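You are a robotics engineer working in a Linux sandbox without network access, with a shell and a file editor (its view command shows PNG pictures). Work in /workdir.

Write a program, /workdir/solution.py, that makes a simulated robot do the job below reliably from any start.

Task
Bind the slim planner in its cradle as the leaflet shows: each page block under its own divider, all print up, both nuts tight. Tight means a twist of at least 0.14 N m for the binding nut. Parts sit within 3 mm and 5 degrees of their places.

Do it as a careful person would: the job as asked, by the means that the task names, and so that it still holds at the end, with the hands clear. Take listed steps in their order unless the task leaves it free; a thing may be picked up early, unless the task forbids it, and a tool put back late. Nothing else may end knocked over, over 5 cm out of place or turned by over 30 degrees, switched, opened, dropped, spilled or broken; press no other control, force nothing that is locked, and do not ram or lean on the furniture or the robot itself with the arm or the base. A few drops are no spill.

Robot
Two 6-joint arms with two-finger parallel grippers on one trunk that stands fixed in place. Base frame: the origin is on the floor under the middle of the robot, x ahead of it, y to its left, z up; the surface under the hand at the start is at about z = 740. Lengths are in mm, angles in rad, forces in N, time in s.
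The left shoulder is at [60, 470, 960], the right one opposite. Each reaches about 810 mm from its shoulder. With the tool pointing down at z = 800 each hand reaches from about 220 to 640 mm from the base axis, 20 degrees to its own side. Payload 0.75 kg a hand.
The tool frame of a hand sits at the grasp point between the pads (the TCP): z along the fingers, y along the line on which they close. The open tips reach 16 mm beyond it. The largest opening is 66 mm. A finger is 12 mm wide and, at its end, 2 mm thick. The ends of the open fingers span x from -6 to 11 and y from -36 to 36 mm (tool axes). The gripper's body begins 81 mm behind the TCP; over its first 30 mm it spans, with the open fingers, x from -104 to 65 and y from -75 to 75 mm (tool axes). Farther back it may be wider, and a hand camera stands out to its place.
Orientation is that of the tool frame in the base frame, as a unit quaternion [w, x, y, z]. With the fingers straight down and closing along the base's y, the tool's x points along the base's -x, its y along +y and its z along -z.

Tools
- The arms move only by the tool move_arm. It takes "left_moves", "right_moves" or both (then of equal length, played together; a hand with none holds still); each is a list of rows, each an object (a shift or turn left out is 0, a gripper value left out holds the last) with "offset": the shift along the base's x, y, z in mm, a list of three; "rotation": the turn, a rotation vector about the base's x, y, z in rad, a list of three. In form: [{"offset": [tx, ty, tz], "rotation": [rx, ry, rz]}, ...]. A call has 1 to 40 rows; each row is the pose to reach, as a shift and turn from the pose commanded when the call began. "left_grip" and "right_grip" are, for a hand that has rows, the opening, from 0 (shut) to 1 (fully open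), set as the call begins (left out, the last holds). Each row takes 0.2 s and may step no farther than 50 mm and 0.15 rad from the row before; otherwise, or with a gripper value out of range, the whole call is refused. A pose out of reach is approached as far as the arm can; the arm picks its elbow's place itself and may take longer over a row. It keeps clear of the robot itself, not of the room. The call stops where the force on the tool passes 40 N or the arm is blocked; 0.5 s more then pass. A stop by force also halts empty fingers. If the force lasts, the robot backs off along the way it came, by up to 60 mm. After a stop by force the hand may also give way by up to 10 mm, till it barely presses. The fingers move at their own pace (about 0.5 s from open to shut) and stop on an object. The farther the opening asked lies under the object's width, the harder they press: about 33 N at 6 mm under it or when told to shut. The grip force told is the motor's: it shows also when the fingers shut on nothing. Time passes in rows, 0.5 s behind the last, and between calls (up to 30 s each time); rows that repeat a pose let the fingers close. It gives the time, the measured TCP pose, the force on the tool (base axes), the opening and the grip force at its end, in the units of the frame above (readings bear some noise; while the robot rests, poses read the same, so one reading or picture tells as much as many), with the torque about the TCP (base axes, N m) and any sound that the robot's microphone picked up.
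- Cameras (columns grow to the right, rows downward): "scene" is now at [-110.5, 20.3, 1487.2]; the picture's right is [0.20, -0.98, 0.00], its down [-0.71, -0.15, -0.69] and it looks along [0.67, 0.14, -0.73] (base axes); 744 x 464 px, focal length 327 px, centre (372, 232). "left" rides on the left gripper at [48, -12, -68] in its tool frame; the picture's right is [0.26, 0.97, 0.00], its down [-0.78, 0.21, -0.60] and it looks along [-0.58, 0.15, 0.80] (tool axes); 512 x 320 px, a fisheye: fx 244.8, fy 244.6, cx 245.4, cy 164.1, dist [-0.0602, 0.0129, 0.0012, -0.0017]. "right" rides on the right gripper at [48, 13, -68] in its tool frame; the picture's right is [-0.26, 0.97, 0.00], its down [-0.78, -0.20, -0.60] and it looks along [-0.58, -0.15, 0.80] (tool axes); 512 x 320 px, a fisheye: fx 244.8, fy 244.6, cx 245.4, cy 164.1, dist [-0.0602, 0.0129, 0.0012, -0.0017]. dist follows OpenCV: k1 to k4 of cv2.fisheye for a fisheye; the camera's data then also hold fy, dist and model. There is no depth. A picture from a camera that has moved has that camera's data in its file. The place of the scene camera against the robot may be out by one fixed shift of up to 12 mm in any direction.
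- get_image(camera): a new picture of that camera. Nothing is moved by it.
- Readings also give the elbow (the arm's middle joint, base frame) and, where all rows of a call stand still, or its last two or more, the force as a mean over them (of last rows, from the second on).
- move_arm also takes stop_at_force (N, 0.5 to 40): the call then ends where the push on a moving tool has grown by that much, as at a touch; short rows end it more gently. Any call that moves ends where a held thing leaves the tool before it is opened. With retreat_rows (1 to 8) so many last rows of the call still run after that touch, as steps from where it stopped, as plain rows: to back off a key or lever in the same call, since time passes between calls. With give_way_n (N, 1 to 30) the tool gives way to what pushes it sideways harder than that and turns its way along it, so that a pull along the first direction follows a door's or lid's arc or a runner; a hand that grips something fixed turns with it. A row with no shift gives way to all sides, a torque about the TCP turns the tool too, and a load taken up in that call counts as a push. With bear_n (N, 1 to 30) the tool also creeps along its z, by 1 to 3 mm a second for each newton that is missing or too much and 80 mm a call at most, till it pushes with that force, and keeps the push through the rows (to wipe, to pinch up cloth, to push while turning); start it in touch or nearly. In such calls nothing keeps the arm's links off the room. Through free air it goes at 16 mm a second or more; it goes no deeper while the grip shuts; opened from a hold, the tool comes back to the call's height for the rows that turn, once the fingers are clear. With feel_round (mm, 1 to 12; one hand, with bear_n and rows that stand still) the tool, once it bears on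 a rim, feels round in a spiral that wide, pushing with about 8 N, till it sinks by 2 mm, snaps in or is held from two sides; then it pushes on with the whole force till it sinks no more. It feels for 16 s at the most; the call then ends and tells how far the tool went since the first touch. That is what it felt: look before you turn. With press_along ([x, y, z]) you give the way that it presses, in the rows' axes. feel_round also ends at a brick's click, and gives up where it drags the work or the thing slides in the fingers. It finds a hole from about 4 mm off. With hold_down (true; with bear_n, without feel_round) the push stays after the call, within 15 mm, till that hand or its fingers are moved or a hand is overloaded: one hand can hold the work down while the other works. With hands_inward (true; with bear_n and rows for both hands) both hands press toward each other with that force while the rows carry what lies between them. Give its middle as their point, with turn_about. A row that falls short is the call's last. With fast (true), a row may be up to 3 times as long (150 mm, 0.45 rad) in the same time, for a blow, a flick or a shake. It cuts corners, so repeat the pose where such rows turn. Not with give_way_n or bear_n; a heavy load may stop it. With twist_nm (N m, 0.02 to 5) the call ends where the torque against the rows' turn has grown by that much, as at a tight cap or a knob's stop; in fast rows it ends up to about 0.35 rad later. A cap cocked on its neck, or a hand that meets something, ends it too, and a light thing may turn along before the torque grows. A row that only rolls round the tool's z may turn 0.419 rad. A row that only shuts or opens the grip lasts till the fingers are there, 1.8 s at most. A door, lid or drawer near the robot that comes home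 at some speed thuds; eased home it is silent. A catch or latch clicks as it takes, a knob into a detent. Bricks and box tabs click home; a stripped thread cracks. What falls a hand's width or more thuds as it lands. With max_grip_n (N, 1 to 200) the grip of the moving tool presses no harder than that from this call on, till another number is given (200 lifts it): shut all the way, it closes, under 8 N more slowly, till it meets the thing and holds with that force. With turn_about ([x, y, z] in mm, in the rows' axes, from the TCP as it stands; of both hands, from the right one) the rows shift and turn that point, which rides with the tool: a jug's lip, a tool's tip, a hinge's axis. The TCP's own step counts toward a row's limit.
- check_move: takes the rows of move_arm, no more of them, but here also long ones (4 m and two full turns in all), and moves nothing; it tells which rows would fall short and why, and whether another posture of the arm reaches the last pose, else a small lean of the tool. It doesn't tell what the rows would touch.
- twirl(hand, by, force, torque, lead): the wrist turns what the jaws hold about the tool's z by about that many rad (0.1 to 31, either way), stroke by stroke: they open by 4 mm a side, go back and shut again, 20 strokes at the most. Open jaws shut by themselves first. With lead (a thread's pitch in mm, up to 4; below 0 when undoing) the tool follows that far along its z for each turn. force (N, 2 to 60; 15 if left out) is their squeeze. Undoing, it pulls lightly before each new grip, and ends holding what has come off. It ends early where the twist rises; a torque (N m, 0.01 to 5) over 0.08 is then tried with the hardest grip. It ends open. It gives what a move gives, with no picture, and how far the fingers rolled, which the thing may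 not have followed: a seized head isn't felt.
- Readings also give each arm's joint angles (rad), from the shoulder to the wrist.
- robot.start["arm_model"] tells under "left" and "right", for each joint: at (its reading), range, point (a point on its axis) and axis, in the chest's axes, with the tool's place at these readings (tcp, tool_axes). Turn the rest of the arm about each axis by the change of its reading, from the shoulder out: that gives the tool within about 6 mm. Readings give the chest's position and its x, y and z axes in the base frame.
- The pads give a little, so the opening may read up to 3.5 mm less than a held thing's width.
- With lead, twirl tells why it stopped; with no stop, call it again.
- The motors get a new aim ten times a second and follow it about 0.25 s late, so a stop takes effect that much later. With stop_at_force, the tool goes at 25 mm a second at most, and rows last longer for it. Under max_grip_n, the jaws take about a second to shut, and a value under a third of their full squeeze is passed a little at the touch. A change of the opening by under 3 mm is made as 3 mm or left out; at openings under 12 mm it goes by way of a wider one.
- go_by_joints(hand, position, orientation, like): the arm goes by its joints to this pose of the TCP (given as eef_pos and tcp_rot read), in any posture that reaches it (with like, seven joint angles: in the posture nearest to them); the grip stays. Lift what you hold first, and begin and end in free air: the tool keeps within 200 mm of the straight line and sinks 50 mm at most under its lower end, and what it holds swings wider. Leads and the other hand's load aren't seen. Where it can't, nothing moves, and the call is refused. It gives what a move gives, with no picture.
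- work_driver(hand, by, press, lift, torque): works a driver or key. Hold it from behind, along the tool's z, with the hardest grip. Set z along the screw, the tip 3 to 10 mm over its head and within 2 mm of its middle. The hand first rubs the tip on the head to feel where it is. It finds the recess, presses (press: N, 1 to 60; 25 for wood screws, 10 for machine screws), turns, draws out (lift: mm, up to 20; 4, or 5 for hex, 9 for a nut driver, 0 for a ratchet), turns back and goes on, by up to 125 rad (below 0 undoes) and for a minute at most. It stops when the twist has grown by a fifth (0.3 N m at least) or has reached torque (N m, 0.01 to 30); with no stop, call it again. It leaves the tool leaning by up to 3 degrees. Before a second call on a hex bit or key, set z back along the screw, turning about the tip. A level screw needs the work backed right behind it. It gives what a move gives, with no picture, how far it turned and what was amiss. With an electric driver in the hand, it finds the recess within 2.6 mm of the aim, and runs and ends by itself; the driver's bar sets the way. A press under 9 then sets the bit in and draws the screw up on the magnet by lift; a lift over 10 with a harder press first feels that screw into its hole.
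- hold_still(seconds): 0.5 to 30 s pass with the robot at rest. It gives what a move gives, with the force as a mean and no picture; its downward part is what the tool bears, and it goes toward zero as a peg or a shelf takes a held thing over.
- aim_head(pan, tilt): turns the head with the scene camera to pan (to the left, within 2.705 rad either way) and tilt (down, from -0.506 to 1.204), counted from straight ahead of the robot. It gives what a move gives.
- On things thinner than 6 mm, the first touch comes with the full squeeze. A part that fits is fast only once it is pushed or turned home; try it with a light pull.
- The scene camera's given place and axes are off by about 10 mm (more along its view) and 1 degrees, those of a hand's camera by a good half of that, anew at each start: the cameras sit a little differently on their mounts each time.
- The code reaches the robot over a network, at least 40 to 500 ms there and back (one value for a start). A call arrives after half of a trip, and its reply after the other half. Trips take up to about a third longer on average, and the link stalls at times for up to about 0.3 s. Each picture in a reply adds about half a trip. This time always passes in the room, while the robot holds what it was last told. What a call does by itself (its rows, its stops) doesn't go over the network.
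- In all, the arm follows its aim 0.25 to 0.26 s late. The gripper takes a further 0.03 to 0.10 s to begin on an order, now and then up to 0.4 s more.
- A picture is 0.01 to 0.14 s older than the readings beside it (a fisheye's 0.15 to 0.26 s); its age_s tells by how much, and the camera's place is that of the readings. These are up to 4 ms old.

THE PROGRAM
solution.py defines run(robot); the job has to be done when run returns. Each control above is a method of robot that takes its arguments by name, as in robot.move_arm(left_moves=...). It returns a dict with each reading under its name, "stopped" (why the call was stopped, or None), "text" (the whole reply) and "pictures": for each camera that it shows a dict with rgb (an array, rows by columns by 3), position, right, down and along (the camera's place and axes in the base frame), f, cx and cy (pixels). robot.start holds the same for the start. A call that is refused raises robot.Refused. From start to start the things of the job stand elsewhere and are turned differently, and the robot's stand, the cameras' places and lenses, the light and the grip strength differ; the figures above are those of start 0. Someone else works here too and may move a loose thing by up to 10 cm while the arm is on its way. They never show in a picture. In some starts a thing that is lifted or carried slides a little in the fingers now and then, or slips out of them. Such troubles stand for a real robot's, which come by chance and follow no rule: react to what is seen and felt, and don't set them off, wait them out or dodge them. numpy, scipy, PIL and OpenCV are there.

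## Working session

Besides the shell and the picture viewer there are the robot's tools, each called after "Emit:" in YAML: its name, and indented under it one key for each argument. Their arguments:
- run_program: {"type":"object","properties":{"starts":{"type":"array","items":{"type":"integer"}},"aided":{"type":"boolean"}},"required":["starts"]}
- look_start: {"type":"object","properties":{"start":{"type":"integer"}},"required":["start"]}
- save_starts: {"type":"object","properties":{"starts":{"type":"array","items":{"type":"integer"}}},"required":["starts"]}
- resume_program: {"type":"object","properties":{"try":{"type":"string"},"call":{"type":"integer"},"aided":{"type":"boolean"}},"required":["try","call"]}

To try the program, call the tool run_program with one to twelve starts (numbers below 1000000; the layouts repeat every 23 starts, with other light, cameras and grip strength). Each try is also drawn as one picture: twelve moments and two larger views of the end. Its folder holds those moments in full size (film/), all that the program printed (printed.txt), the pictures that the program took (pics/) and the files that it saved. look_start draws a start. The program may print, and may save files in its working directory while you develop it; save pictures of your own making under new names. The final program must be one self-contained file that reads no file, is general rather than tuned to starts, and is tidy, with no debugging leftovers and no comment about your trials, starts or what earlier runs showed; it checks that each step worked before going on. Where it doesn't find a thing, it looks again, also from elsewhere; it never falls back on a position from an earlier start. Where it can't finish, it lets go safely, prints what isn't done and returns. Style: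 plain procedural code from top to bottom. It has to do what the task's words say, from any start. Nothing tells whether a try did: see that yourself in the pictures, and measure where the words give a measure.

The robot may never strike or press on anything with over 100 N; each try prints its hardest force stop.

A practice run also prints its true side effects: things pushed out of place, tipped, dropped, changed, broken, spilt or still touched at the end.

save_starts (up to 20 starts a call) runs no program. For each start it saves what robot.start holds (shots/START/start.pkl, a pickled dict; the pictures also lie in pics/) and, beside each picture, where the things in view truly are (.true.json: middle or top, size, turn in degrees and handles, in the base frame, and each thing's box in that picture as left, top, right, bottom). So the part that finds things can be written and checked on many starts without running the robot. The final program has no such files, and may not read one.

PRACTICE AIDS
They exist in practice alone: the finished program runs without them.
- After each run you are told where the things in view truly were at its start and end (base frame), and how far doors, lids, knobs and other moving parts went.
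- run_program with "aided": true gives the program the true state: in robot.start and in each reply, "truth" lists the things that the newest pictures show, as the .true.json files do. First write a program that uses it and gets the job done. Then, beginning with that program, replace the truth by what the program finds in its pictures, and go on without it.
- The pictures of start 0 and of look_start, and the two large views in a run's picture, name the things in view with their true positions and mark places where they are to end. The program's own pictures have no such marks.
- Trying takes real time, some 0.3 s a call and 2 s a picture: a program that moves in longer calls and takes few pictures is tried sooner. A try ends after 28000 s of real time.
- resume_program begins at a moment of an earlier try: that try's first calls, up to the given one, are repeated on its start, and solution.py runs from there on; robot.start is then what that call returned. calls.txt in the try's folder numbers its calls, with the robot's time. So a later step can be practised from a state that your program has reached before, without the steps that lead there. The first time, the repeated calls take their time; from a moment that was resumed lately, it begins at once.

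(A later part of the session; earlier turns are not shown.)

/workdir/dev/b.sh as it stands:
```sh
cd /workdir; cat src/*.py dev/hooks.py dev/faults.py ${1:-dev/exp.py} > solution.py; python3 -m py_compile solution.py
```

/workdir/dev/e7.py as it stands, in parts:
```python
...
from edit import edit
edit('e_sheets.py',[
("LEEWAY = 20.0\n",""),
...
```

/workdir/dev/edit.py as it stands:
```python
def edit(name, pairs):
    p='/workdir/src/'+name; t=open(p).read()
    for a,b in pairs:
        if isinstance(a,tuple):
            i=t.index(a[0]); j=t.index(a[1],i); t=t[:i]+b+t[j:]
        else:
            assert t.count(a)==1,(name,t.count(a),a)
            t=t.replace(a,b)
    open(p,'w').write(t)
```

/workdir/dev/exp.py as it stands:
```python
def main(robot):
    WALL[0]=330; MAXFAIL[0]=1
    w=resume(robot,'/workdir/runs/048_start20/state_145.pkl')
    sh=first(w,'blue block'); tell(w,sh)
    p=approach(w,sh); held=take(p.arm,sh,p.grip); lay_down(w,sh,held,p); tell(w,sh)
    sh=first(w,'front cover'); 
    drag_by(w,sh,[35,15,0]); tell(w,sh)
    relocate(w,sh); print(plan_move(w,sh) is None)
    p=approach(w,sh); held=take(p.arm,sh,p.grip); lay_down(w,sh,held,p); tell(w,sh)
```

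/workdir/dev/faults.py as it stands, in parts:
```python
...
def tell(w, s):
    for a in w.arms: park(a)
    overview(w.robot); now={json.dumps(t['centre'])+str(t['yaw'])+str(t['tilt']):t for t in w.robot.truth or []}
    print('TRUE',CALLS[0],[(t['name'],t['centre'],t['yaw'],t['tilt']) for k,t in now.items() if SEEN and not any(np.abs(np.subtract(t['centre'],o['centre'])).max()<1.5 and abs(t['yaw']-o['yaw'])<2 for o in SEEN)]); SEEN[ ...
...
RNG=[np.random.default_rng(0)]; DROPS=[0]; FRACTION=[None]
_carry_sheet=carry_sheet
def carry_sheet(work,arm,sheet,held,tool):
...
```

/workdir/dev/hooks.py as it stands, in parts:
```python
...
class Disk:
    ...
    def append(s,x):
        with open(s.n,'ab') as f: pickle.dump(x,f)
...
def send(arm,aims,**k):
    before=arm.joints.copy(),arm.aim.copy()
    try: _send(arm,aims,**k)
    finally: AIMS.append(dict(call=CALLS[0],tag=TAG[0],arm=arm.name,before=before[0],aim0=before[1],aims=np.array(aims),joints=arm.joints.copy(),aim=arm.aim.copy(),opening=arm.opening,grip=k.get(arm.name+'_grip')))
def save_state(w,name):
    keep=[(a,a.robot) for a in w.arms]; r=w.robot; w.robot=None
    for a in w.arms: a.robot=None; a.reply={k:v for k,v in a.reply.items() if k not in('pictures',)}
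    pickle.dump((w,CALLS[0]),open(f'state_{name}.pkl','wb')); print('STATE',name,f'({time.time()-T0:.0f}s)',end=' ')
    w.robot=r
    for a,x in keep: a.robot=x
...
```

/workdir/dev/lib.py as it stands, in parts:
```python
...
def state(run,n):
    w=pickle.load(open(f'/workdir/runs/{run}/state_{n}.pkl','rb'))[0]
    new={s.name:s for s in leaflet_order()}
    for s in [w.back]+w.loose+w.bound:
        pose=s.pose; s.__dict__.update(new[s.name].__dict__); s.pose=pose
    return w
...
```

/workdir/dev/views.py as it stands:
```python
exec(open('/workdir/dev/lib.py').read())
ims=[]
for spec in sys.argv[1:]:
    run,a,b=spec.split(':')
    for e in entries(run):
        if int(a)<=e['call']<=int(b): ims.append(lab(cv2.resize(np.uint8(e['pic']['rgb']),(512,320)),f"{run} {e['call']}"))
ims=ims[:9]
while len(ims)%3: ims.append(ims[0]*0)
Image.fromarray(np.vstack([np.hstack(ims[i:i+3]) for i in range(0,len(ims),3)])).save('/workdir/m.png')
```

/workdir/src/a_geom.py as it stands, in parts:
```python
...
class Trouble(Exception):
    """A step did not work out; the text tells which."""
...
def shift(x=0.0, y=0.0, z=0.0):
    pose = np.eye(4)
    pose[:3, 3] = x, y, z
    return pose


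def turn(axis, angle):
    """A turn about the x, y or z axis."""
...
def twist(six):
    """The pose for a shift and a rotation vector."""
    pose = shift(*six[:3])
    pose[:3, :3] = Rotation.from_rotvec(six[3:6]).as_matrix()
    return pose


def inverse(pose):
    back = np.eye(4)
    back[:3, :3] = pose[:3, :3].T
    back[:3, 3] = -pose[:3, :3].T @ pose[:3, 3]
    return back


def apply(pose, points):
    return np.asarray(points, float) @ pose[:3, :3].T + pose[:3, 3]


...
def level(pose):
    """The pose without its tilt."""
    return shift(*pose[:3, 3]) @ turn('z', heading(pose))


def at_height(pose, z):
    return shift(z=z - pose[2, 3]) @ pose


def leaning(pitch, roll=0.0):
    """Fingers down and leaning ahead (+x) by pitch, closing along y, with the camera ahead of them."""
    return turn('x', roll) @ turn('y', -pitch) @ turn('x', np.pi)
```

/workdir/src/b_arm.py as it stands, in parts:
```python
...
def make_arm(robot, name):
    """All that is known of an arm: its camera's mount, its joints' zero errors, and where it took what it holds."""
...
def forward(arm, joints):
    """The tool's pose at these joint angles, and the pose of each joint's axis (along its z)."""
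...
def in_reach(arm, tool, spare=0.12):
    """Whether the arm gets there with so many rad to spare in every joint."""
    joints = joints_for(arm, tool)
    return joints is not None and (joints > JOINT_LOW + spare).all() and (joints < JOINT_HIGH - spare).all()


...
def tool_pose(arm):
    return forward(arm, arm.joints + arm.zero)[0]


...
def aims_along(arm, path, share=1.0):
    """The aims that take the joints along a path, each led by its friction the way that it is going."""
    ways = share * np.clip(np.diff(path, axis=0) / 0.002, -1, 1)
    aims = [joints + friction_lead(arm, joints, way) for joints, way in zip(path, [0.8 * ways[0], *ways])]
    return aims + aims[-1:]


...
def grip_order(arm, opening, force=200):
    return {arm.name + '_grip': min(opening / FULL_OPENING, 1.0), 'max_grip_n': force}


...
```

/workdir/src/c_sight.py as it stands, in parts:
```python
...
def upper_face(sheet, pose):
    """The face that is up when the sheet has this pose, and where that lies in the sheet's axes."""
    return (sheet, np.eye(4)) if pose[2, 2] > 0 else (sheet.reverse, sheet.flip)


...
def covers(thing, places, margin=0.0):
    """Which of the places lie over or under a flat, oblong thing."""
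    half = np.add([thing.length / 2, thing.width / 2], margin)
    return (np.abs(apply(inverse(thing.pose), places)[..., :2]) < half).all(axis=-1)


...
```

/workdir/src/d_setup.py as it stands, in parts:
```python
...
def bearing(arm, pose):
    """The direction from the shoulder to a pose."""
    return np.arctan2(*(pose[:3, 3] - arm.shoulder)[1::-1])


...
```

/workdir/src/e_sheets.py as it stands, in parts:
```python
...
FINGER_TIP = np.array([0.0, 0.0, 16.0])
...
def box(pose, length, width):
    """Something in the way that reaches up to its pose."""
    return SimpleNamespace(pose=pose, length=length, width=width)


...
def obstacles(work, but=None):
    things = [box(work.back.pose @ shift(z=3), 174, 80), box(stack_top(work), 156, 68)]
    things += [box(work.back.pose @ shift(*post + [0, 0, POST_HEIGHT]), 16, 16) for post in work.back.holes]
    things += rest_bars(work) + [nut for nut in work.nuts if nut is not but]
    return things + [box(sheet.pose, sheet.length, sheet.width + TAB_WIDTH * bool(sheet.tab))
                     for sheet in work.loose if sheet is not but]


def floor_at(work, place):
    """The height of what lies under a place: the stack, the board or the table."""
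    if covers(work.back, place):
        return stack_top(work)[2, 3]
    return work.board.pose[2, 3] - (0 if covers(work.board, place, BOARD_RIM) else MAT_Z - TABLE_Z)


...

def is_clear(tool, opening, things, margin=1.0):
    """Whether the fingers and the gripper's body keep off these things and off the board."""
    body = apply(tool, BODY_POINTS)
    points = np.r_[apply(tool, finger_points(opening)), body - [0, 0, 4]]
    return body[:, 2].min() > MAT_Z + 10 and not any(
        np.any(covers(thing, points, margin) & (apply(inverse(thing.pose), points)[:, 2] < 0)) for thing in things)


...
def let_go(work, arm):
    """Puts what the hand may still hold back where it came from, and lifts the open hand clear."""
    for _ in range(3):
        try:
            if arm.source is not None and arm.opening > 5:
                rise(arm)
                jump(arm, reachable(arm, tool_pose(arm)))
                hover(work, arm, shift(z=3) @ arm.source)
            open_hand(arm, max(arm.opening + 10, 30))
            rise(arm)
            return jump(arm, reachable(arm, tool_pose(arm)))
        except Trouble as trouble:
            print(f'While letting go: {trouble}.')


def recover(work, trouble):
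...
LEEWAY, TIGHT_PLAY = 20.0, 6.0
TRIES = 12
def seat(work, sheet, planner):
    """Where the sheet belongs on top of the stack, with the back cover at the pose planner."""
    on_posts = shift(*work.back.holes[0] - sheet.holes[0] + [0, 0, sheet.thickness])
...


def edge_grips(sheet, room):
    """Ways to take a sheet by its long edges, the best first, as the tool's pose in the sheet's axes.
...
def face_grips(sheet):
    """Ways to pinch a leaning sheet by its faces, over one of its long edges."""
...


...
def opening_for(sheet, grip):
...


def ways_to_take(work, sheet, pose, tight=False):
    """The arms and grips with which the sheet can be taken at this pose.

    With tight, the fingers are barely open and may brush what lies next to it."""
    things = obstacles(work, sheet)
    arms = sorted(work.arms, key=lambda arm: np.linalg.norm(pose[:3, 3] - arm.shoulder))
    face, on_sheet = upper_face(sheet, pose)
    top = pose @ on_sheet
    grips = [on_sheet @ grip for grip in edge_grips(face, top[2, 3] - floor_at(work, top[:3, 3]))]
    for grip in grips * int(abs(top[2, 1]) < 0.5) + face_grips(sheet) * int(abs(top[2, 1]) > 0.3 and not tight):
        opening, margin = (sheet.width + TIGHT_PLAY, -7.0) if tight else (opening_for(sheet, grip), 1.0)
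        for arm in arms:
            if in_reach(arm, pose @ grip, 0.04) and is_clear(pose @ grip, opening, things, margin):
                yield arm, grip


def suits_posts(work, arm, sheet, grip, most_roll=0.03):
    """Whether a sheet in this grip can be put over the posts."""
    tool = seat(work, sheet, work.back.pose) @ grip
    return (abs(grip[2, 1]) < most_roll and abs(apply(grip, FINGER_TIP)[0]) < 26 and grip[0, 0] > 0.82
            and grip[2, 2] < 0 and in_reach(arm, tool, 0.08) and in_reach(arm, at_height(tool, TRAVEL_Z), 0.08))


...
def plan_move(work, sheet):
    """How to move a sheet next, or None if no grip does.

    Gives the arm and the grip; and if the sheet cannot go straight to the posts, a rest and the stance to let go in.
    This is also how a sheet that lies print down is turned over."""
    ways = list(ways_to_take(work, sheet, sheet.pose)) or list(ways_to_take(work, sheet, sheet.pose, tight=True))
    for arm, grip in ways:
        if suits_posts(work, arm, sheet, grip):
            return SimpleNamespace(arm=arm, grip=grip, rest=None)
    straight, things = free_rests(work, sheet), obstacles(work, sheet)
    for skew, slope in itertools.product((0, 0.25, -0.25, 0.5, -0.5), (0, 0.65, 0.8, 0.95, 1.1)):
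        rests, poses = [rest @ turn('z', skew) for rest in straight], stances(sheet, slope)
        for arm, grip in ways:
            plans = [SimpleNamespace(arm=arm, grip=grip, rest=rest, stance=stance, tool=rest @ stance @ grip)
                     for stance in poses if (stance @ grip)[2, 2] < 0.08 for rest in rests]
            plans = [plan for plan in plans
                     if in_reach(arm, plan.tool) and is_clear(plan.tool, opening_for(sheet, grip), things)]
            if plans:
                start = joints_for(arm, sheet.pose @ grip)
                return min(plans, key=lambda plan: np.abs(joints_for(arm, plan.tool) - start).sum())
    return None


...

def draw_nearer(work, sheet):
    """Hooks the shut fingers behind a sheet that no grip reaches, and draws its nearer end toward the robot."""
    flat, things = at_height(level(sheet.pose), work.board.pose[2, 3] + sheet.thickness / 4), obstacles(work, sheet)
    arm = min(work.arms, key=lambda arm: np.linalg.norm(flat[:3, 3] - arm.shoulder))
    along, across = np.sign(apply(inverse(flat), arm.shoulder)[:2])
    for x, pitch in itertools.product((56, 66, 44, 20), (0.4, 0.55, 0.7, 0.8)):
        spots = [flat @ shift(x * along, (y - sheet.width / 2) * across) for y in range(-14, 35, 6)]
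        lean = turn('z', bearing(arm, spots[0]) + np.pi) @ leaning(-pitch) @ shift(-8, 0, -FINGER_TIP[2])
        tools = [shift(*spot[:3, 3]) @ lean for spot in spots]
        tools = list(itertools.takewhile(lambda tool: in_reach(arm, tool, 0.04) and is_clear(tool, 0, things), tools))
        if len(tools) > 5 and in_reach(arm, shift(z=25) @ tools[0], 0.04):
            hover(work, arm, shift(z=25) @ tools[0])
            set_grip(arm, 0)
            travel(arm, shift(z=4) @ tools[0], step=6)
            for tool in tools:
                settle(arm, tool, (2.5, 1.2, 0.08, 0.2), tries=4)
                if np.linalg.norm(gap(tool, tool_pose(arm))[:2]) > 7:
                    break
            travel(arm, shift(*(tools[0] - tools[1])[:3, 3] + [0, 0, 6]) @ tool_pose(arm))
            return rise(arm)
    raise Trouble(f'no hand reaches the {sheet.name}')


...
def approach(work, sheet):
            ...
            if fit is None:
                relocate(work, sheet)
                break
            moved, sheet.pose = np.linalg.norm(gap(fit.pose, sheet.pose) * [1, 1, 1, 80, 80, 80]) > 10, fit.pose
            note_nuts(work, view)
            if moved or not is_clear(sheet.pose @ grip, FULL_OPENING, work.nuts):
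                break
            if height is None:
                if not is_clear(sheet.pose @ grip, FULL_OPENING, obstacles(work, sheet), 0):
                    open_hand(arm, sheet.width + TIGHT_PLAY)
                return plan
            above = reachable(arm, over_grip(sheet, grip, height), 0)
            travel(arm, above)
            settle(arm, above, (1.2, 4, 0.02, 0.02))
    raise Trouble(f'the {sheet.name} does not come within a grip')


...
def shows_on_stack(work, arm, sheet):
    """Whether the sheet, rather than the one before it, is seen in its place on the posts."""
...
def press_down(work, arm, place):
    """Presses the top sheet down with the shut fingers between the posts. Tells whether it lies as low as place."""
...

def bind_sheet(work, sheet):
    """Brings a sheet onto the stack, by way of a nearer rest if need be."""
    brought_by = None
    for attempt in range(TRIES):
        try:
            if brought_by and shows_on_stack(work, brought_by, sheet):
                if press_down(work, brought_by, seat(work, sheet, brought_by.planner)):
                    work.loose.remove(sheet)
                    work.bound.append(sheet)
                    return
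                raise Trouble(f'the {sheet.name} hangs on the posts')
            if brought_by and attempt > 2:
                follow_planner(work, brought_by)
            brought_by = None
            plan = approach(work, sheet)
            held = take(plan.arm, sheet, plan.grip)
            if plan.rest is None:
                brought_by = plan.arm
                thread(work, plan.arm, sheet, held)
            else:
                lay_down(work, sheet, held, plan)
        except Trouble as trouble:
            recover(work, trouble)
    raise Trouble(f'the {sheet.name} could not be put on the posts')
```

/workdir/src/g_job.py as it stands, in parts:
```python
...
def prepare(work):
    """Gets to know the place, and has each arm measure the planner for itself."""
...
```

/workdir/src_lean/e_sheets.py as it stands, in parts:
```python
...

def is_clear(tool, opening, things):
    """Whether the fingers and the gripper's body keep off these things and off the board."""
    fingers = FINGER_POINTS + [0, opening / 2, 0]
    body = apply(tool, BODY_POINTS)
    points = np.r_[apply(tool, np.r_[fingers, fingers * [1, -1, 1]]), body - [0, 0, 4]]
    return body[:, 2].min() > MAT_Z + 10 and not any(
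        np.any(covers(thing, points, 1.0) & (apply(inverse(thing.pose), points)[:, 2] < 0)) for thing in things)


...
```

```bash
cd /workdir && cat > dev/e8.py <<'E'
import sys; sys.path.insert(0,'dev')
from edit import edit
edit('e_sheets.py',[
("def is_clear(tool, opening, things, margin=1.0):","def is_clear(tool, opening, things):"),
("covers(thing, points, margin) &","covers(thing, points, 1.0) &"),
(("def ways_to_take(","def suits_posts("),'''def ways_to_take(work, sheet, pose, squeeze=0):
    """The arms and grips with which the sheet can be taken at this pose.

    With squeeze, the fingers are barely open, and the other sheets and the planner count as so many mm narrower."""
    things = [box(thing.pose, thing.length, thing.width - squeeze * (thing.width > 45))
              for thing in obstacles(work, sheet)]
    arms = sorted(work.arms, key=lambda arm: np.linalg.norm(pose[:3, 3] - arm.shoulder))
    face, on_sheet = upper_face(sheet, pose)
    top = pose @ on_sheet
    grips = [on_sheet @ grip for grip in edge_grips(face, top[2, 3] - floor_at(work, top[:3, 3]))]
    for grip in grips * int(abs(top[2, 1]) < 0.5) + face_grips(sheet) * int(abs(top[2, 1]) > 0.3 and not squeeze):
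        opening = sheet.width + TIGHT_PLAY if squeeze else opening_for(sheet, grip)
        for arm in arms:
            if in_reach(arm, pose @ grip, 0.04) and is_clear(pose @ grip, opening, things):
                yield arm, grip


'''),
("    ways = list(ways_to_take(work, sheet, sheet.pose)) or list(ways_to_take(work, sheet, sheet.pose, tight=True))\n",
 "    ways = next(filter(None, (list(ways_to_take(work, sheet, sheet.pose, squeeze)) for squeeze in (0, 10, 20, 30))), [])\n"),
("FULL_OPENING, obstacles(work, sheet), 0):","FULL_OPENING, obstacles(work, sheet)):"),
])
E
python3 dev/e8.py; cat > dev/t76.py <<'E'
exec(open('/workdir/dev/lib.py').read())
for run,st,p in (('052_start101',242,[480.58,60.36,758.8,-19.58,0.15,-1.03]),('052_start102',243,[478.92,62.29,761.52,-24.3,0.15,-0.56])):
    w=state(run,st); sh=w.loose[0]; sh.pose=twist(np.r_[p[:3],np.radians(p[3:])])
    print([len(list(ways_to_take(w,sh,sh.pose,s))) for s in (0,10,20,30)])
    t=time.time(); pl=plan_move(w,sh); print(pl and (pl.arm.name,apply(pl.grip,FINGER_TIP),pl.grip[2,:2],pl.rest is None),time.time()-t)
E
python3 dev/t76.py
```

```text
[0, 0, 7, 85]
('left', array([ 6. ,  0. , -5.5]), array([0.15, 0.  ]), False) 0.15191054344177246
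[0, 0, 0, 85]
('left', array([ 6. ,  0. , -5.5]), array([0.34, 0.  ]), True) 0.16891098022460938
```

```bash
cd /workdir && python3 - <<'E'
p='/workdir/dev/faults.py'; t=open(p).read()
i=t.index("_carry_sheet=carry_sheet")
t=t[:i]+'''_follow=follow
def follow(arm,path):
    far=np.linalg.norm((forward(arm,path[-1])[0]-forward(arm,arm.joints)[0])[:2,3])>50
    if DROPS[0]<=0 or arm.source is None or not far: return _follow(arm,path)
    DROPS[0]-=1
    aims=aims_along(arm,[arm.joints,*path]); f=FRACTION[0] if FRACTION[0] is not None else RNG[0].uniform(0.0,1.1); k=min(max(1,int(f*len(aims))),len(aims)-1)
    send(arm,aims[:k]); print(f'  [{CALLS[0]}] DROP at {f:.2f} tcp',tool_pose(arm)[:3,3].round())
    try: send(arm,(aims[k:k+2]+[aims[min(k+1,len(aims)-1)]]*3)[:4],**grip_order(arm,66))
    finally: arm.source=None
    raise Trouble('injected drop')
'''
open(p,'w').write(t)
E
cat > dev/drops.py <<'E'
class Skip(Exception): pass
def main(robot):
    WALL[0]=1750; MAXFAIL[0]=99
    arms = [make_arm(robot, name) for name in ('left', 'right')]
    w = SimpleNamespace(robot=robot, arms=arms, bound=[], nuts=[], left=[])
    RNG[0]=np.random.default_rng(int(abs(arms[0].joints.sum())*1e6))
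    prepare(w)
    global recover; _rec=recover
    def recover(w,t):
        _rec(w,t); tell(w,None); save_state(w,f'{CALLS[0]}'); print()
        if FAILS[0]-base[0]>2: raise Skip()
    base=[0]; tell(w,None)
    for sh in list(w.loose):
        DROPS[0]=1; base[0]=FAILS[0]
        try: bind_sheet(w,sh)
        except Skip: print('SKIP',sh.name)
E
sh dev/b.sh dev/drops.py
```

```text
(no output)
```

Emit:
run_program:
  starts: [101,102]
  aided: true

```text
start 101: the program ran to its end; ended at 1611 s after 899 calls; force stops 0; side effects: none; picture: runs/053_start101/film.png
truly, at the start (base frame, mm): page block middle [480.0, -206.0, 760.0], turned -90.0 degrees; tab divider middle [480.0, 300.0, 758.0], turned -90.0 degrees; page block middle [621.0, 270.0, 760.0], turned 0.0 degrees; tab divider middle [480.0, -120.0, 758.0], turned -90.0 degrees; page block middle [480.0, 214.0, 760.0], turned -90.0 degrees; tab divider middle [480.0, -300.0, 758.0], turned -90.0 degrees; page block middle [621.0, 80.0, 760.0], turned 0.0 degrees; tab divider middle [480.0, 120.0, 758.0], turned -90.0 degrees; planner front cover middle [625.0, -110.0, 758.0], turned 0.0 degrees; binding nut middle [645.0, -298.0, 754.0], turned 48.0 degrees; binding nut middle [528.0, -362.0, 754.0], turned -156.0 degrees; planner back cover middle [485.0, 0.0, 788.0], turned -90.0 degrees; binding board middle [525.0, 0.0, 753.0], turned -90.0 degrees
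truly, at the end (base frame, mm): tab divider middle [465.0, -25.0, 774.0], turned -123.0 degrees; page block middle [485.0, 3.0, 778.0], turned -90.0 degrees; tab divider middle [485.0, -17.0, 783.0], turned -91.0 degrees; tab divider middle [485.0, -1.0, 791.0], turned -90.0 degrees; page block middle [485.0, 4.0, 796.0], turned -90.0 degrees; tab divider middle [485.0, 0.0, 800.0], turned -90.0 degrees; planner front cover middle [485.0, 0.0, 803.0], turned -90.0 degrees; binding nut middle [646.0, -297.0, 754.0], turned 48.0 degrees; binding nut middle [529.0, -361.0, 754.0], turned -156.0 degrees; planner back cover middle [485.0, 0.0, 788.0], turned -90.0 degrees; binding board middle [525.0, 1.0, 753.0], turned -90.0 degrees; planner leaflet middle [803.0, 32.0, 873.0], turned -87.0 degrees
.
.
.
.
.
.
  [888] start_on_posts slid [-2.  -0.9  0.7  1.6 -3.6 -0.7] open 59.2
  [888] start_on_posts True [-2.  -1.3 -6.5  1.1 -3.1 -0.8]
END calls 899 rss 212 cpu 95 wall 1717 recoveries 11

start 102: the program ran to its end; ended at 1693 s after 976 calls; force stops 0; side effects: none; picture: runs/053_start102/film.png
truly, at the start (base frame, mm): page block middle [480.0, -207.0, 760.0], turned -90.0 degrees; tab divider middle [480.0, 299.0, 758.0], turned -90.0 degrees; page block middle [622.0, 270.0, 760.0], turned 0.0 degrees; tab divider middle [480.0, -121.0, 758.0], turned -90.0 degrees; page block middle [480.0, 213.0, 760.0], turned -90.0 degrees; tab divider middle [480.0, -301.0, 758.0], turned -90.0 degrees; page block middle [622.0, 80.0, 760.0], turned 0.0 degrees; tab divider middle [480.0, 119.0, 758.0], turned -90.0 degrees; planner front cover middle [625.0, -110.0, 758.0], turned 0.0 degrees; binding nut middle [587.0, -226.0, 754.0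], turned -59.0 degrees; binding nut middle [514.0, -360.0, 754.0], turned 106.0 degrees; planner back cover middle [485.0, 0.0, 788.0], turned -90.0 degrees; binding board middle [525.0, 0.0, 753.0], turned -90.0 degrees
truly, at the end (base frame, mm): page block middle [481.0, -66.0, 752.0], turned -90.0 degrees; tab divider middle [483.0, 66.0, 754.0], turned 90.0 degrees; page block middle [485.0, 3.0, 769.0], turned -90.0 degrees; tab divider middle [481.0, -64.0, 757.0], turned 89.0 degrees; page block middle [482.0, 81.0, 760.0], turned -90.0 degrees; tab divider middle [486.0, -39.0, 774.0], turned -91.0 degrees; page block middle [486.0, 3.0, 778.0], turned -90.0 degrees; tab divider middle [480.0, 115.0, 762.0], turned -91.0 degrees; planner front cover middle [625.0, -110.0, 758.0], turned 0.0 degrees; binding nut middle [587.0, -226.0, 754.0], turned -59.0 degrees; binding nut middle [514.0, -360.0, 754.0], turned 106.0 degrees; planner back cover middle [486.0, 0.0, 788.0], turned -90.0 degrees; binding board middle [525.0, 0.0, 753.0], turned -90.0 degrees; caddy middle [335.0, -730.0, 757.0], turned -90.0 degrees; burnisher middle [185.0, -690.0, 752.0], turned -86.0 degrees
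.
.
.
.
.
.
STATE 869 (1497s) blue divider
ABORT wall
END calls 976 rss 210 cpu 237 wall 1753 recoveries 17
```

```bash
cd /workdir && for s in 101 102; do sed 's/array//g; s/ rest (.*//; s/  */ /g' runs/053_start$s/trace.txt | grep -v -E "see_planner|^STATE.*s\) $|start_on_posts True|lay_down $|TRUE [0-9]* \[\]" | cut -c1-170 | head -90; done
```

```text
STATE 134 (234s) pink block
 [145] approach right at [ 480. -210. 764. 0. 0. -0.] tip [ 6. 0. -10.] faces False rest None
 [155] DROP at 0.54 tcp [ 478. -109. 871.]
 SOUND 156 heard: thud
[156] Trying again: injected drop.
TRUE 163 [('page block', [480.0, -105.0, 762.0], -90.0, 0)]
 [181] relocate [ 479.82 -107.7 765.91 0. 0. -0.72]
 [187] approach right at [ 479. -108. 766. 0. 0. -1.] tip [ 6. 0. -10.] faces False
 [208] approach right at [ 482. -209. 764. 0. 0. -1.] tip [ 6. 0. -10.] faces False rest None
STATE 246 (449s) pink divider
 [255] approach left at [482. 301. 759. 0. 0. -0.] tip [ 6. 0. -6.] faces False rest None
 [265] DROP at 0.92 tcp [485. 3. 871.]
[266] Trying again: injected drop.
TRUE 273 [('page block', [486.0, 4.0, 769.0], -90.0, 0), ('tab divider', [484.0, 1.0, 793.0], -98.0, 46), ('tab divider', [481.0, -117.0, 758.0], -90.0, 0)]
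STATE 284 (526s) yellow block
 [294] approach left at [623. 267. 764. 0. 0. 90.] tip [ -6. 0. -10.] faces False
 [302] DROP at 0.96 tcp [484. 303. 872.]
 SOUND 303 heard: thud
[303] Trying again: injected drop.
TRUE 311 [('tab divider', [467.0, -24.0, 774.0], -123.0, 0), ('page block', [479.0, 306.0, 760.0], -90.0, 0)]
 [326] relocate [481.03 303.71 763.73 0. 0. -0.35]
 [332] approach left at [481. 304. 764. 0. 0. -0.] tip [ 6. 0. -10.] faces False rest None
STATE 369 (686s) yellow divider
 [379] approach right at [ 481. -116. 759. 0. 0. 0.] tip [13. 0. -6.] faces False rest None
 [387] DROP at 0.97 tcp [489. -3. 875.]
[388] Trying again: injected drop.
TRUE 395 [('page block', [486.0, 3.0, 778.0], -90.0, 2), ('tab divider', [486.0, -15.0, 783.0], -91.0, 1)]
 [413] relocate [486.02 -14. 784.47 -0.4 1.05 -1.26]
[413] Trying again: no hand reaches the yellow divider.
 [428] relocate [486.25 -13.97 784.35 -0.55 1.09 -1.3 ]
[428] Trying again: no hand reaches the yellow divider.
SKIP yellow divider
STATE 436 (790s) green block
 [444] approach left at [482. 211. 765. 0. 0. -0.] tip [ 6. 0. -10.] faces False rest None
 [452] DROP at 0.56 tcp [480. 91. 874.]
[453] Trying again: injected drop.
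TRUE 460 [('page block', [486.0, 4.0, 769.0], -90.0, 0), ('page block', [482.0, 88.0, 758.0], -90.0, 14), ('tab divider', [481.0, 119.0, 762.0], -91.0, 14)]
 [478] relocate [482.93 84.25 762.21 13.11 -0.16 -0.31]
 [489] approach left at [483. 84. 762. 13. 0. -0.] tip [ 6. 0. -10.] faces False
 [500] settle failed (1.3, 1.0, 0.015, 0.02) [ 1.52 0.68 -3.48 -1.26 0.76 0.07]
 [504] slid [ 0.6 -2.1 7.7 -1.4 -1.4 -0.3] open 50.2
 [521] approach left at [482. 211. 764. 0. 0. -1.] tip [ 6. 0. -10.] faces False rest None
STATE 565 (1035s) green divider
 [574] approach right at [ 480. -299. 759. 0. 0. -0.] tip [-14. 0. -6.] faces False rest None
 [584] DROP at 0.44 tcp [ 461. -198. 875.]
 SOUND 585 heard: thud
[585] Trying again: injected drop.
TRUE 592 [('tab divider', [486.0, -17.0, 783.0], -91.0, 2), ('page block', [486.0, 3.0, 787.0], -90.0, 2), ('tab divider', [482.0, -197.0, 758.0], -90.0, 0), ('tab divide
 [610] relocate [ 482.39 -196.16 757.98 0. 0. -0.46]
 [616] approach right at [ 482. -196. 759. 0. 0. -1.] tip [-14. 0. -6.] faces False rest None
STATE 653 (1189s) blue block
 [664] approach left at [622. 77. 764. 0. 0. 90.] tip [34. -0. -9.] faces False
 [675] settle failed (1.3, 1.0, 0.015, 0.02) [ 0.38 -0.45 -1.42 1.19 0.34 -0.59]
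 [681] DROP at 0.42 tcp [386. 205. 871.]
 SOUND 682 heard: thud
[682] Trying again: injected drop.
TRUE 690 [('page block', [486.0, 4.0, 769.0], -90.0, 0), ('tab divider', [485.0, 0.0, 792.0], -90.0, 2), ('page block', [343.0, 221.0, 750.0], -107.0, 5)]
 [705] relocate [344.33 218.7 753.49 -0.48 -3.99 -17.75]
 [713] approach left at [344. 219. 754. 0. -5. -18.] tip [ 6. 0. -10.] faces False rest None
STATE 746 (1406s) blue divider
 [755] approach left at [482. 121. 759. 0. 0. -2.] tip [ 6. 0. -6.] faces False rest None
 [766] DROP at 0.30 tcp [481. 120. 878.]
 SOUND 767 heard: thud
[767] Trying again: injected drop.
TRUE 774 [('page block', [486.0, 4.0, 796.0], -90.0, 2)]
 [786] approach left at [482. 119. 760. 0. 0. -1.] tip [ 6. 0. -6.] faces False rest None
STATE 819 (1540s) front cover
 [829] approach right at [ 625. -113. 760. 0. 0. 90.] tip [-34. 0. -6.] faces False
 [836] DROP at 0.40 tcp [ 397. -213. 870.]
 SOUND 837 heard: thud
[837] Trying again: injected drop.
TRUE 845 [('tab divider', [486.0, -1.0, 800.0], -90.0, 2), ('planner front cover', [354.0, -217.0, 749.0], 101.0, 5)]
 [860] relocate [ 352.86 -220.12 749.56 11.01 -0.83 -168.94]
 [869] approach right at [ 353. -220. 750. 9. -0. -169.] tip [ 6. 0. -6.] faces False rest None
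 [888] start_on_posts slid [-2. -0.9 0.7 1.6 -3.6 -0.7] open 59.2
END calls 899 rss 212 cpu 95 wall 1717 recoveries 11
STATE 134 (209s) pink block
 [142] approach right at [ 483. -204. 765. 0. 0. 0.] tip [ 6. 0. -10.] faces False rest None
 [150] DROP at 0.65 tcp [480. -64. 873.]
 SOUND 151 heard: thud
[151] Trying again: injected drop.
TRUE 159 [('page block', [481.0, -66.0, 752.0], -90.0, 0), ('tab divider', [480.0, -64.0, 757.0], 89.0, 180)]
[252] Trying again: the pink block is not to be found.
[350] Trying again: the pink block is not to be found.
SKIP pink block
STATE 360 (703s) pink divider
 [368] approach left at [480. 306. 760. 0. 0. 0.] tip [ 6. 0. -6.] faces False rest None
 [377] DROP at 0.91 tcp [484. 40. 873.]
[378] Trying again: injected drop.
TRUE 385 [('tab divider', [483.0, 73.0, 756.0], 89.0, 168)]
 [403] relocate [ 484.82 71.97 754.49 -168.28 1.95 0.73]
[403] Trying again: no hand reaches the pink divider.
 [418] relocate [ 484.89 72.12 754.84 -168.03 1.97 0.64]
[418] Trying again: no hand reaches the pink divider.
SKIP pink divider
STATE 426 (790s) yellow block
 [437] approach left at [621. 273. 765. 0. 0. 90.] tip [ -6. 0. -10.] faces False
 [445] DROP at 0.14 tcp [607. 273. 872.]
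 SOUND 446 heard: thud
[446] Trying again: injected drop.
TRUE 454 [('page block', [606.0, 269.0, 760.0], -6.0, 0)]
 [465] approach left at [606. 272. 765. 0. 0. 84.] tip [ -6. 0. -10.] faces False
 [490] approach left at [481. 307. 765. 0. 0. 0.] tip [ 6. 0. -10.] faces False rest None
STATE 528 (945s) yellow divider
 [542] relocate [ 482.91 -65.98 756.94 -179.99 1.99 0. ]
 [552] approach right at [ 483. -66. 757. -180. 2. 0.] tip [-52. -0. 4.] faces False
 [563] settle failed (1.3, 1.0, 0.015, 0.02) [ 7.99 -5.7 -6.78 0.73 0.86 0.84]
[564] Trying again: the fingers did not get the yellow divider.
TRUE 575 [('page block', [485.0, 3.0, 769.0], -90.0, 0)]
 [586] approach right at [ 483. -66. 757. -180. 2. 0.] tip [-52. -0. 4.] faces False
 [597] settle failed (1.3, 1.0, 0.015, 0.02) [ 7.61 -4.38 -7.62 0.88 1.23 0.4 ]
[598] Trying again: the fingers did not get the yellow divider.
 [618] approach right at [ 483. -66. 757. -180. 2. 0.] tip [-52. -0. 4.] faces False
 [629] settle failed (1.3, 1.0, 0.015, 0.02) [ 7.58 -4.48 -7.52 0.54 0.86 0.46]
[630] Trying again: the fingers did not get the yellow divider.
SKIP yellow divider
STATE 641 (1115s) green block
 [649] approach left at [481. 216. 765. 0. 0. 0.] tip [ 6. 0. -10.] faces False rest None
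 [656] DROP at 0.59 tcp [482. 97. 871.]
[657] Trying again: injected drop.
TRUE 664 [('tab divider', [483.0, 66.0, 754.0], 90.0, 173), ('page block', [482.0, 81.0, 760.0], -90.0, 7), ('tab divider', [480.0, 116.0, 762.0], -90.0, 17)]
 [682] relocate [483.71 83.38 764.22 7.59 0.3 0.03]
[682] Trying again: no hand reaches the green block.
 [697] relocate [483.58 83.52 764.16 6.99 0.18 0.06]
[697] Trying again: no hand reaches the green block.
SKIP green block
STATE 705 (1214s) green divider
 [714] approach right at [ 483. -294. 760. 0. 0. 0.] tip [-14. 0. -6.] faces False rest None
 [724] DROP at 0.89 tcp [466. -29. 873.]
 SOUND 725 heard: thud
[725] Trying again: injected drop.
TRUE 732 [('tab divider', [486.0, -35.0, 769.0], -91.0, 20)]
 [750] relocate [488.13 -28.64 771.93 21.72 -0.07 -0.84]
[750] Trying again: no hand reaches the green divider.
 [765] relocate [488.16 -28.78 772.3 21.53 -0.01 -0.88]
[765] Trying again: no hand reaches the green divider.
SKIP green divider
STATE 773 (1327s) blue block
 [785] approach left at [623. 83. 765. 0. 0. 90.] tip [24. -0. -9.] faces False
 [794] DROP at 0.97 tcp [452. 227. 874.]
 SOUND 795 heard: thud
[795] Trying again: injected drop.
TRUE 802 [('page block', [484.0, 228.0, 760.0], 96.0, 0)]
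 [817] relocate [ 484.87 231.02 764.17 -0. -0. -173.64]
 [827] approach left at [ 485. 231. 765. -0. -0. -174.] tip [ 6. 0. -10.] faces False rest None
 [834] slid [-0.6 0. -0.4 -2.2 0.1 -0. ] open 50.3
STATE 869 (1497s) blue divider
ABORT wall
END calls 976 rss 210 cpu 237 wall 1753 recoveries 17
```

```bash
cd /workdir && cat > dev/e9.py <<'E'
import sys; sys.path.insert(0,'dev')
from edit import edit
edit('e_sheets.py',[
("""    With squeeze, the fingers are barely open, and the other sheets and the planner count as so many mm narrower.\"\"\"
    things = [box(thing.pose, thing.length, thing.width - squeeze * (thing.width > 45))
              for thing in obstacles(work, sheet)]
""","""    With squeeze, the fingers are barely open, and the other sheets and the planner count as so many mm narrower.\"\"\"
    things = [box(thing.pose @ shift(z=-min(squeeze, 3)), thing.length, thing.width - squeeze) if thing.width > 45
              else thing for thing in obstacles(work, sheet)]
"""),
("    ways = next(filter(None, (list(ways_to_take(work, sheet, sheet.pose, squeeze)) for squeeze in (0, 10, 20, 30))), [])\n",
"""    ways = []
    for squeeze in (0, 10, 20, 30):
        ways = ways or list(ways_to_take(work, sheet, sheet.pose, squeeze))
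"""),
(("def draw_nearer(","        if len(tools) > 5"),'''def draw_nearer(work, sheet):
    """Hooks the shut fingers behind a sheet that no grip reaches, and draws it toward the robot."""
    flat, things = at_height(level(sheet.pose), work.board.pose[2, 3] + sheet.thickness / 4), obstacles(work, sheet)
    arm = min(work.arms, key=lambda arm: np.linalg.norm(flat[:3, 3] - arm.shoulder))
    flat = flat @ turn('z', np.pi * (apply(inverse(flat), arm.shoulder)[0] < 0))
    hooks = [flat @ shift(-sheet.length / 2, y) for y in (0, 12, -12)]
    hooks += [flat @ shift(x, side * sheet.width / 2) @ turn('z', -side * np.pi / 2)
              for x in (56, 66, 44, 20) for side in (1, -1)]
    for hook, pitch in itertools.product([hook for hook in hooks if hook[0, 0] < -0.6], (0.2, 0.4, 0.55, 0.7, 0.8)):
        lean = turn('z', bearing(arm, hook) + np.pi) @ leaning(-pitch) @ shift(-8, 0, -FINGER_TIP[2])
        tools = (shift(*apply(hook, [x, 0, 0])) @ lean for x in range(-14, 47, 6))
        tools = list(itertools.takewhile(lambda tool: in_reach(arm, tool, 0.04) and is_clear(tool, 0, things), tools))
'''),
(("def bind_sheet(","            if brought_by and attempt > 2"),'''def is_bound(work, arm, sheet, in_doubt):
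    """Whether the sheet lies on both posts, once it has been pressed down; in doubt, it is looked at again then."""
    if not shows_on_stack(work, arm, sheet):
        return False
    if not press_down(work, arm, seat(work, sheet, arm.planner)):
        raise Trouble(f'the {sheet.name} hangs on the posts')
    return not in_doubt or shows_on_stack(work, arm, sheet)


def bind_sheet(work, sheet):
    """Brings a sheet onto the stack, by way of a nearer rest if need be."""
    brought_by, in_doubt = None, False
    for attempt in range(TRIES):
        try:
            if brought_by and is_bound(work, brought_by, sheet, in_doubt):
                work.loose.remove(sheet)
                work.bound.append(sheet)
                return
'''),
("""        except Trouble as trouble:
            recover(work, trouble)
    raise Trouble(f'the {sheet.name} could not""","""        except Trouble as trouble:
            in_doubt = True
            recover(work, trouble)
    raise Trouble(f'the {sheet.name} could not"""),
])
E
python3 dev/e9.py; grep -E "^ *\[(26[5-9]|27[0-9]|28[0-4])\]|on stack pink d" runs/053_start101/trace.txt | cut -c1-200; python3 dev/views.py 053_start101:274:284 053_start101:396:413 053_start102:400:403 053_start102:747:750
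```

```text
  [265] DROP at 0.92 tcp [485.   3. 871.]
[266] Trying again: injected drop.
```

View /workdir/m.png

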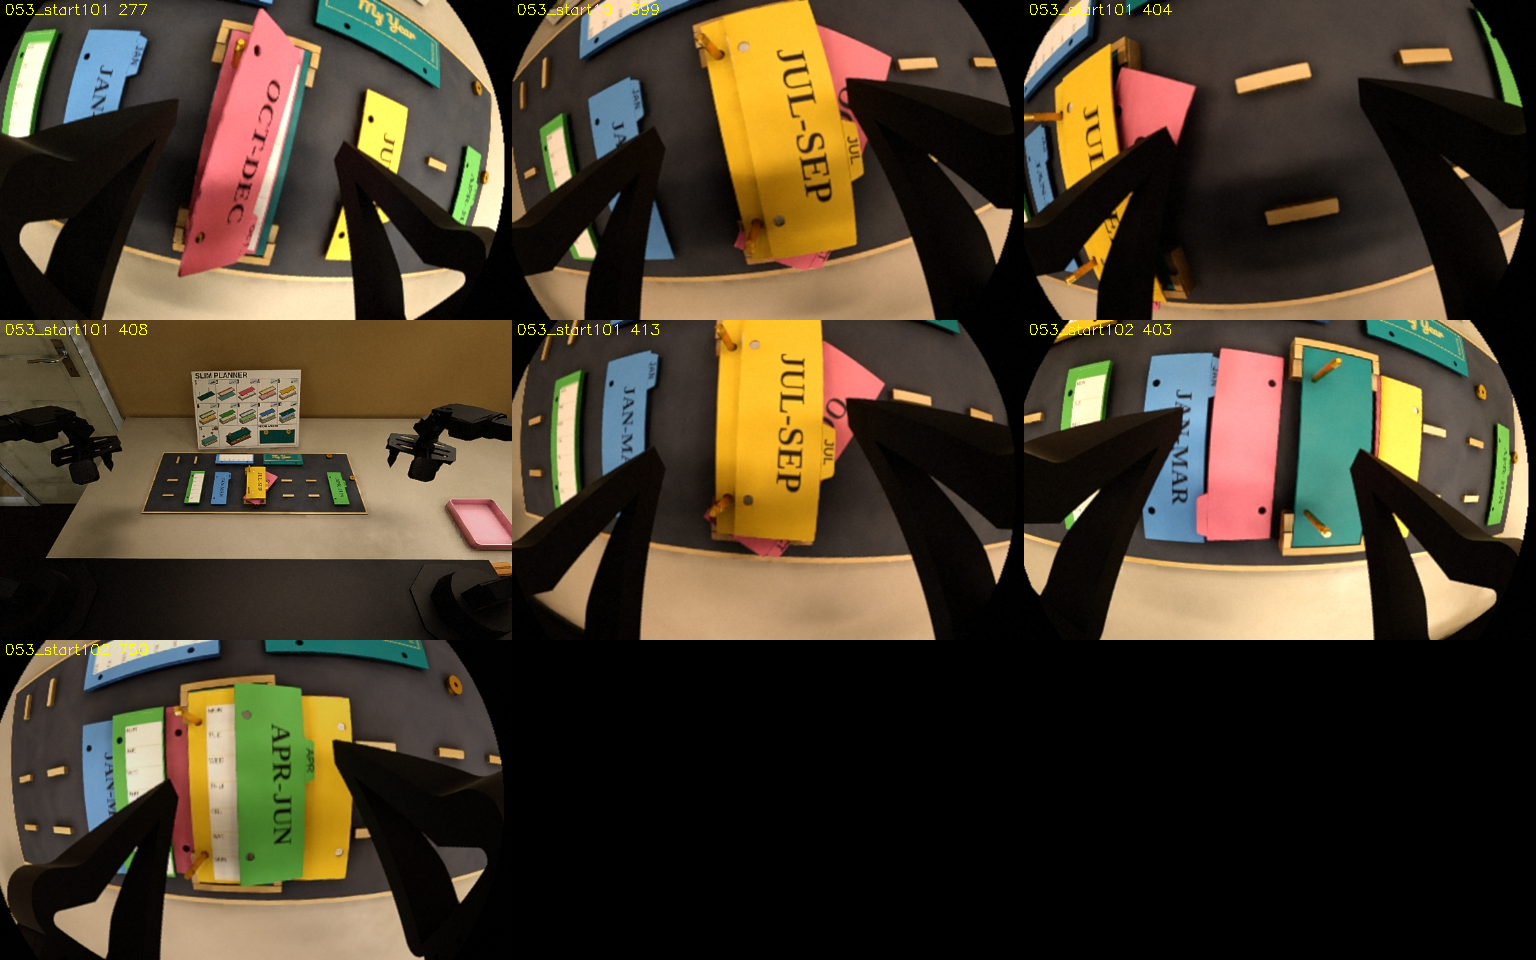

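```bash
cd /workdir && ls src dev | head -150 && wc -l src/*.py && cat dev/final.sh dev/b.sh
```

```text
dev:
an1.pkl
an1.py
an2.py
an3.py
an4.py
an5.py
an6.py
an7.py
b.sh
base.py
cal0.pkl
cal1.pkl
cal2.pkl
cal3.pkl
cal6.pkl
drops.py
e1.py
e2.py
e3.py
e4.py
e5.py
e6.py
e7.py
e8.py
e9.py
edit.py
exp.py
exp_nuts.py
fake.py
faults.py
final.sh
final_041.py
fr.py
fr2.py
fr3.py
full.py
geo.py
hooks.py
kin.py
lib.py
lint.py
mont.py
mv.py
nutset.py
plot.py
sc.py
scenefit.py
sheet.py
show.py
t1.py
t10.py
t11.py
t12.py
t13.py
t14.py
t15.py
t16.py
t17.py
t18.py
t19.py
t2.py
t22.py
t23.py
t24.py
t25.py
t26.py
t27.py
t28.py
t29.py
t3.py
t30.py
t31.py
t32.py
t33.py
t34.py
t35.py
t36.py
t37.py
t38.py
t39.py
t4.py
t40.py
t41.py
t42.py
t43.py
t44.py
t45.py
t46.py
t47.py
t48.py
t49.py
t5.py
t50.py
t51.py
t52.py
t53.py
t54.py
t6.py
t60.py
t61.py
t62.py
t63.py
t64.py
t65.py
t66.py
t67.py
t7.py
t70.py
t71.py
t72.py
t73.py
t74.py
t75.py
t76.py
t8.py
t9.py
tidy1.py
views.py
vis0.py

src:
a_geom.py
b_arm.py
c_sight.py
d_setup.py
e_sheets.py
f_nuts.py
g_job.py
   89 src/a_geom.py
  220 src/b_arm.py
  492 src/c_sight.py
  135 src/d_setup.py
  631 src/e_sheets.py
  318 src/f_nuts.py
   63 src/g_job.py
 1948 total
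cd /workdir; cat src/*.py | grep -v DEBUG > solution.py; python3 -m py_compile solution.py
cd /workdir; cat src/*.py dev/hooks.py dev/faults.py ${1:-dev/exp.py} > solution.py; python3 -m py_compile solution.py
```

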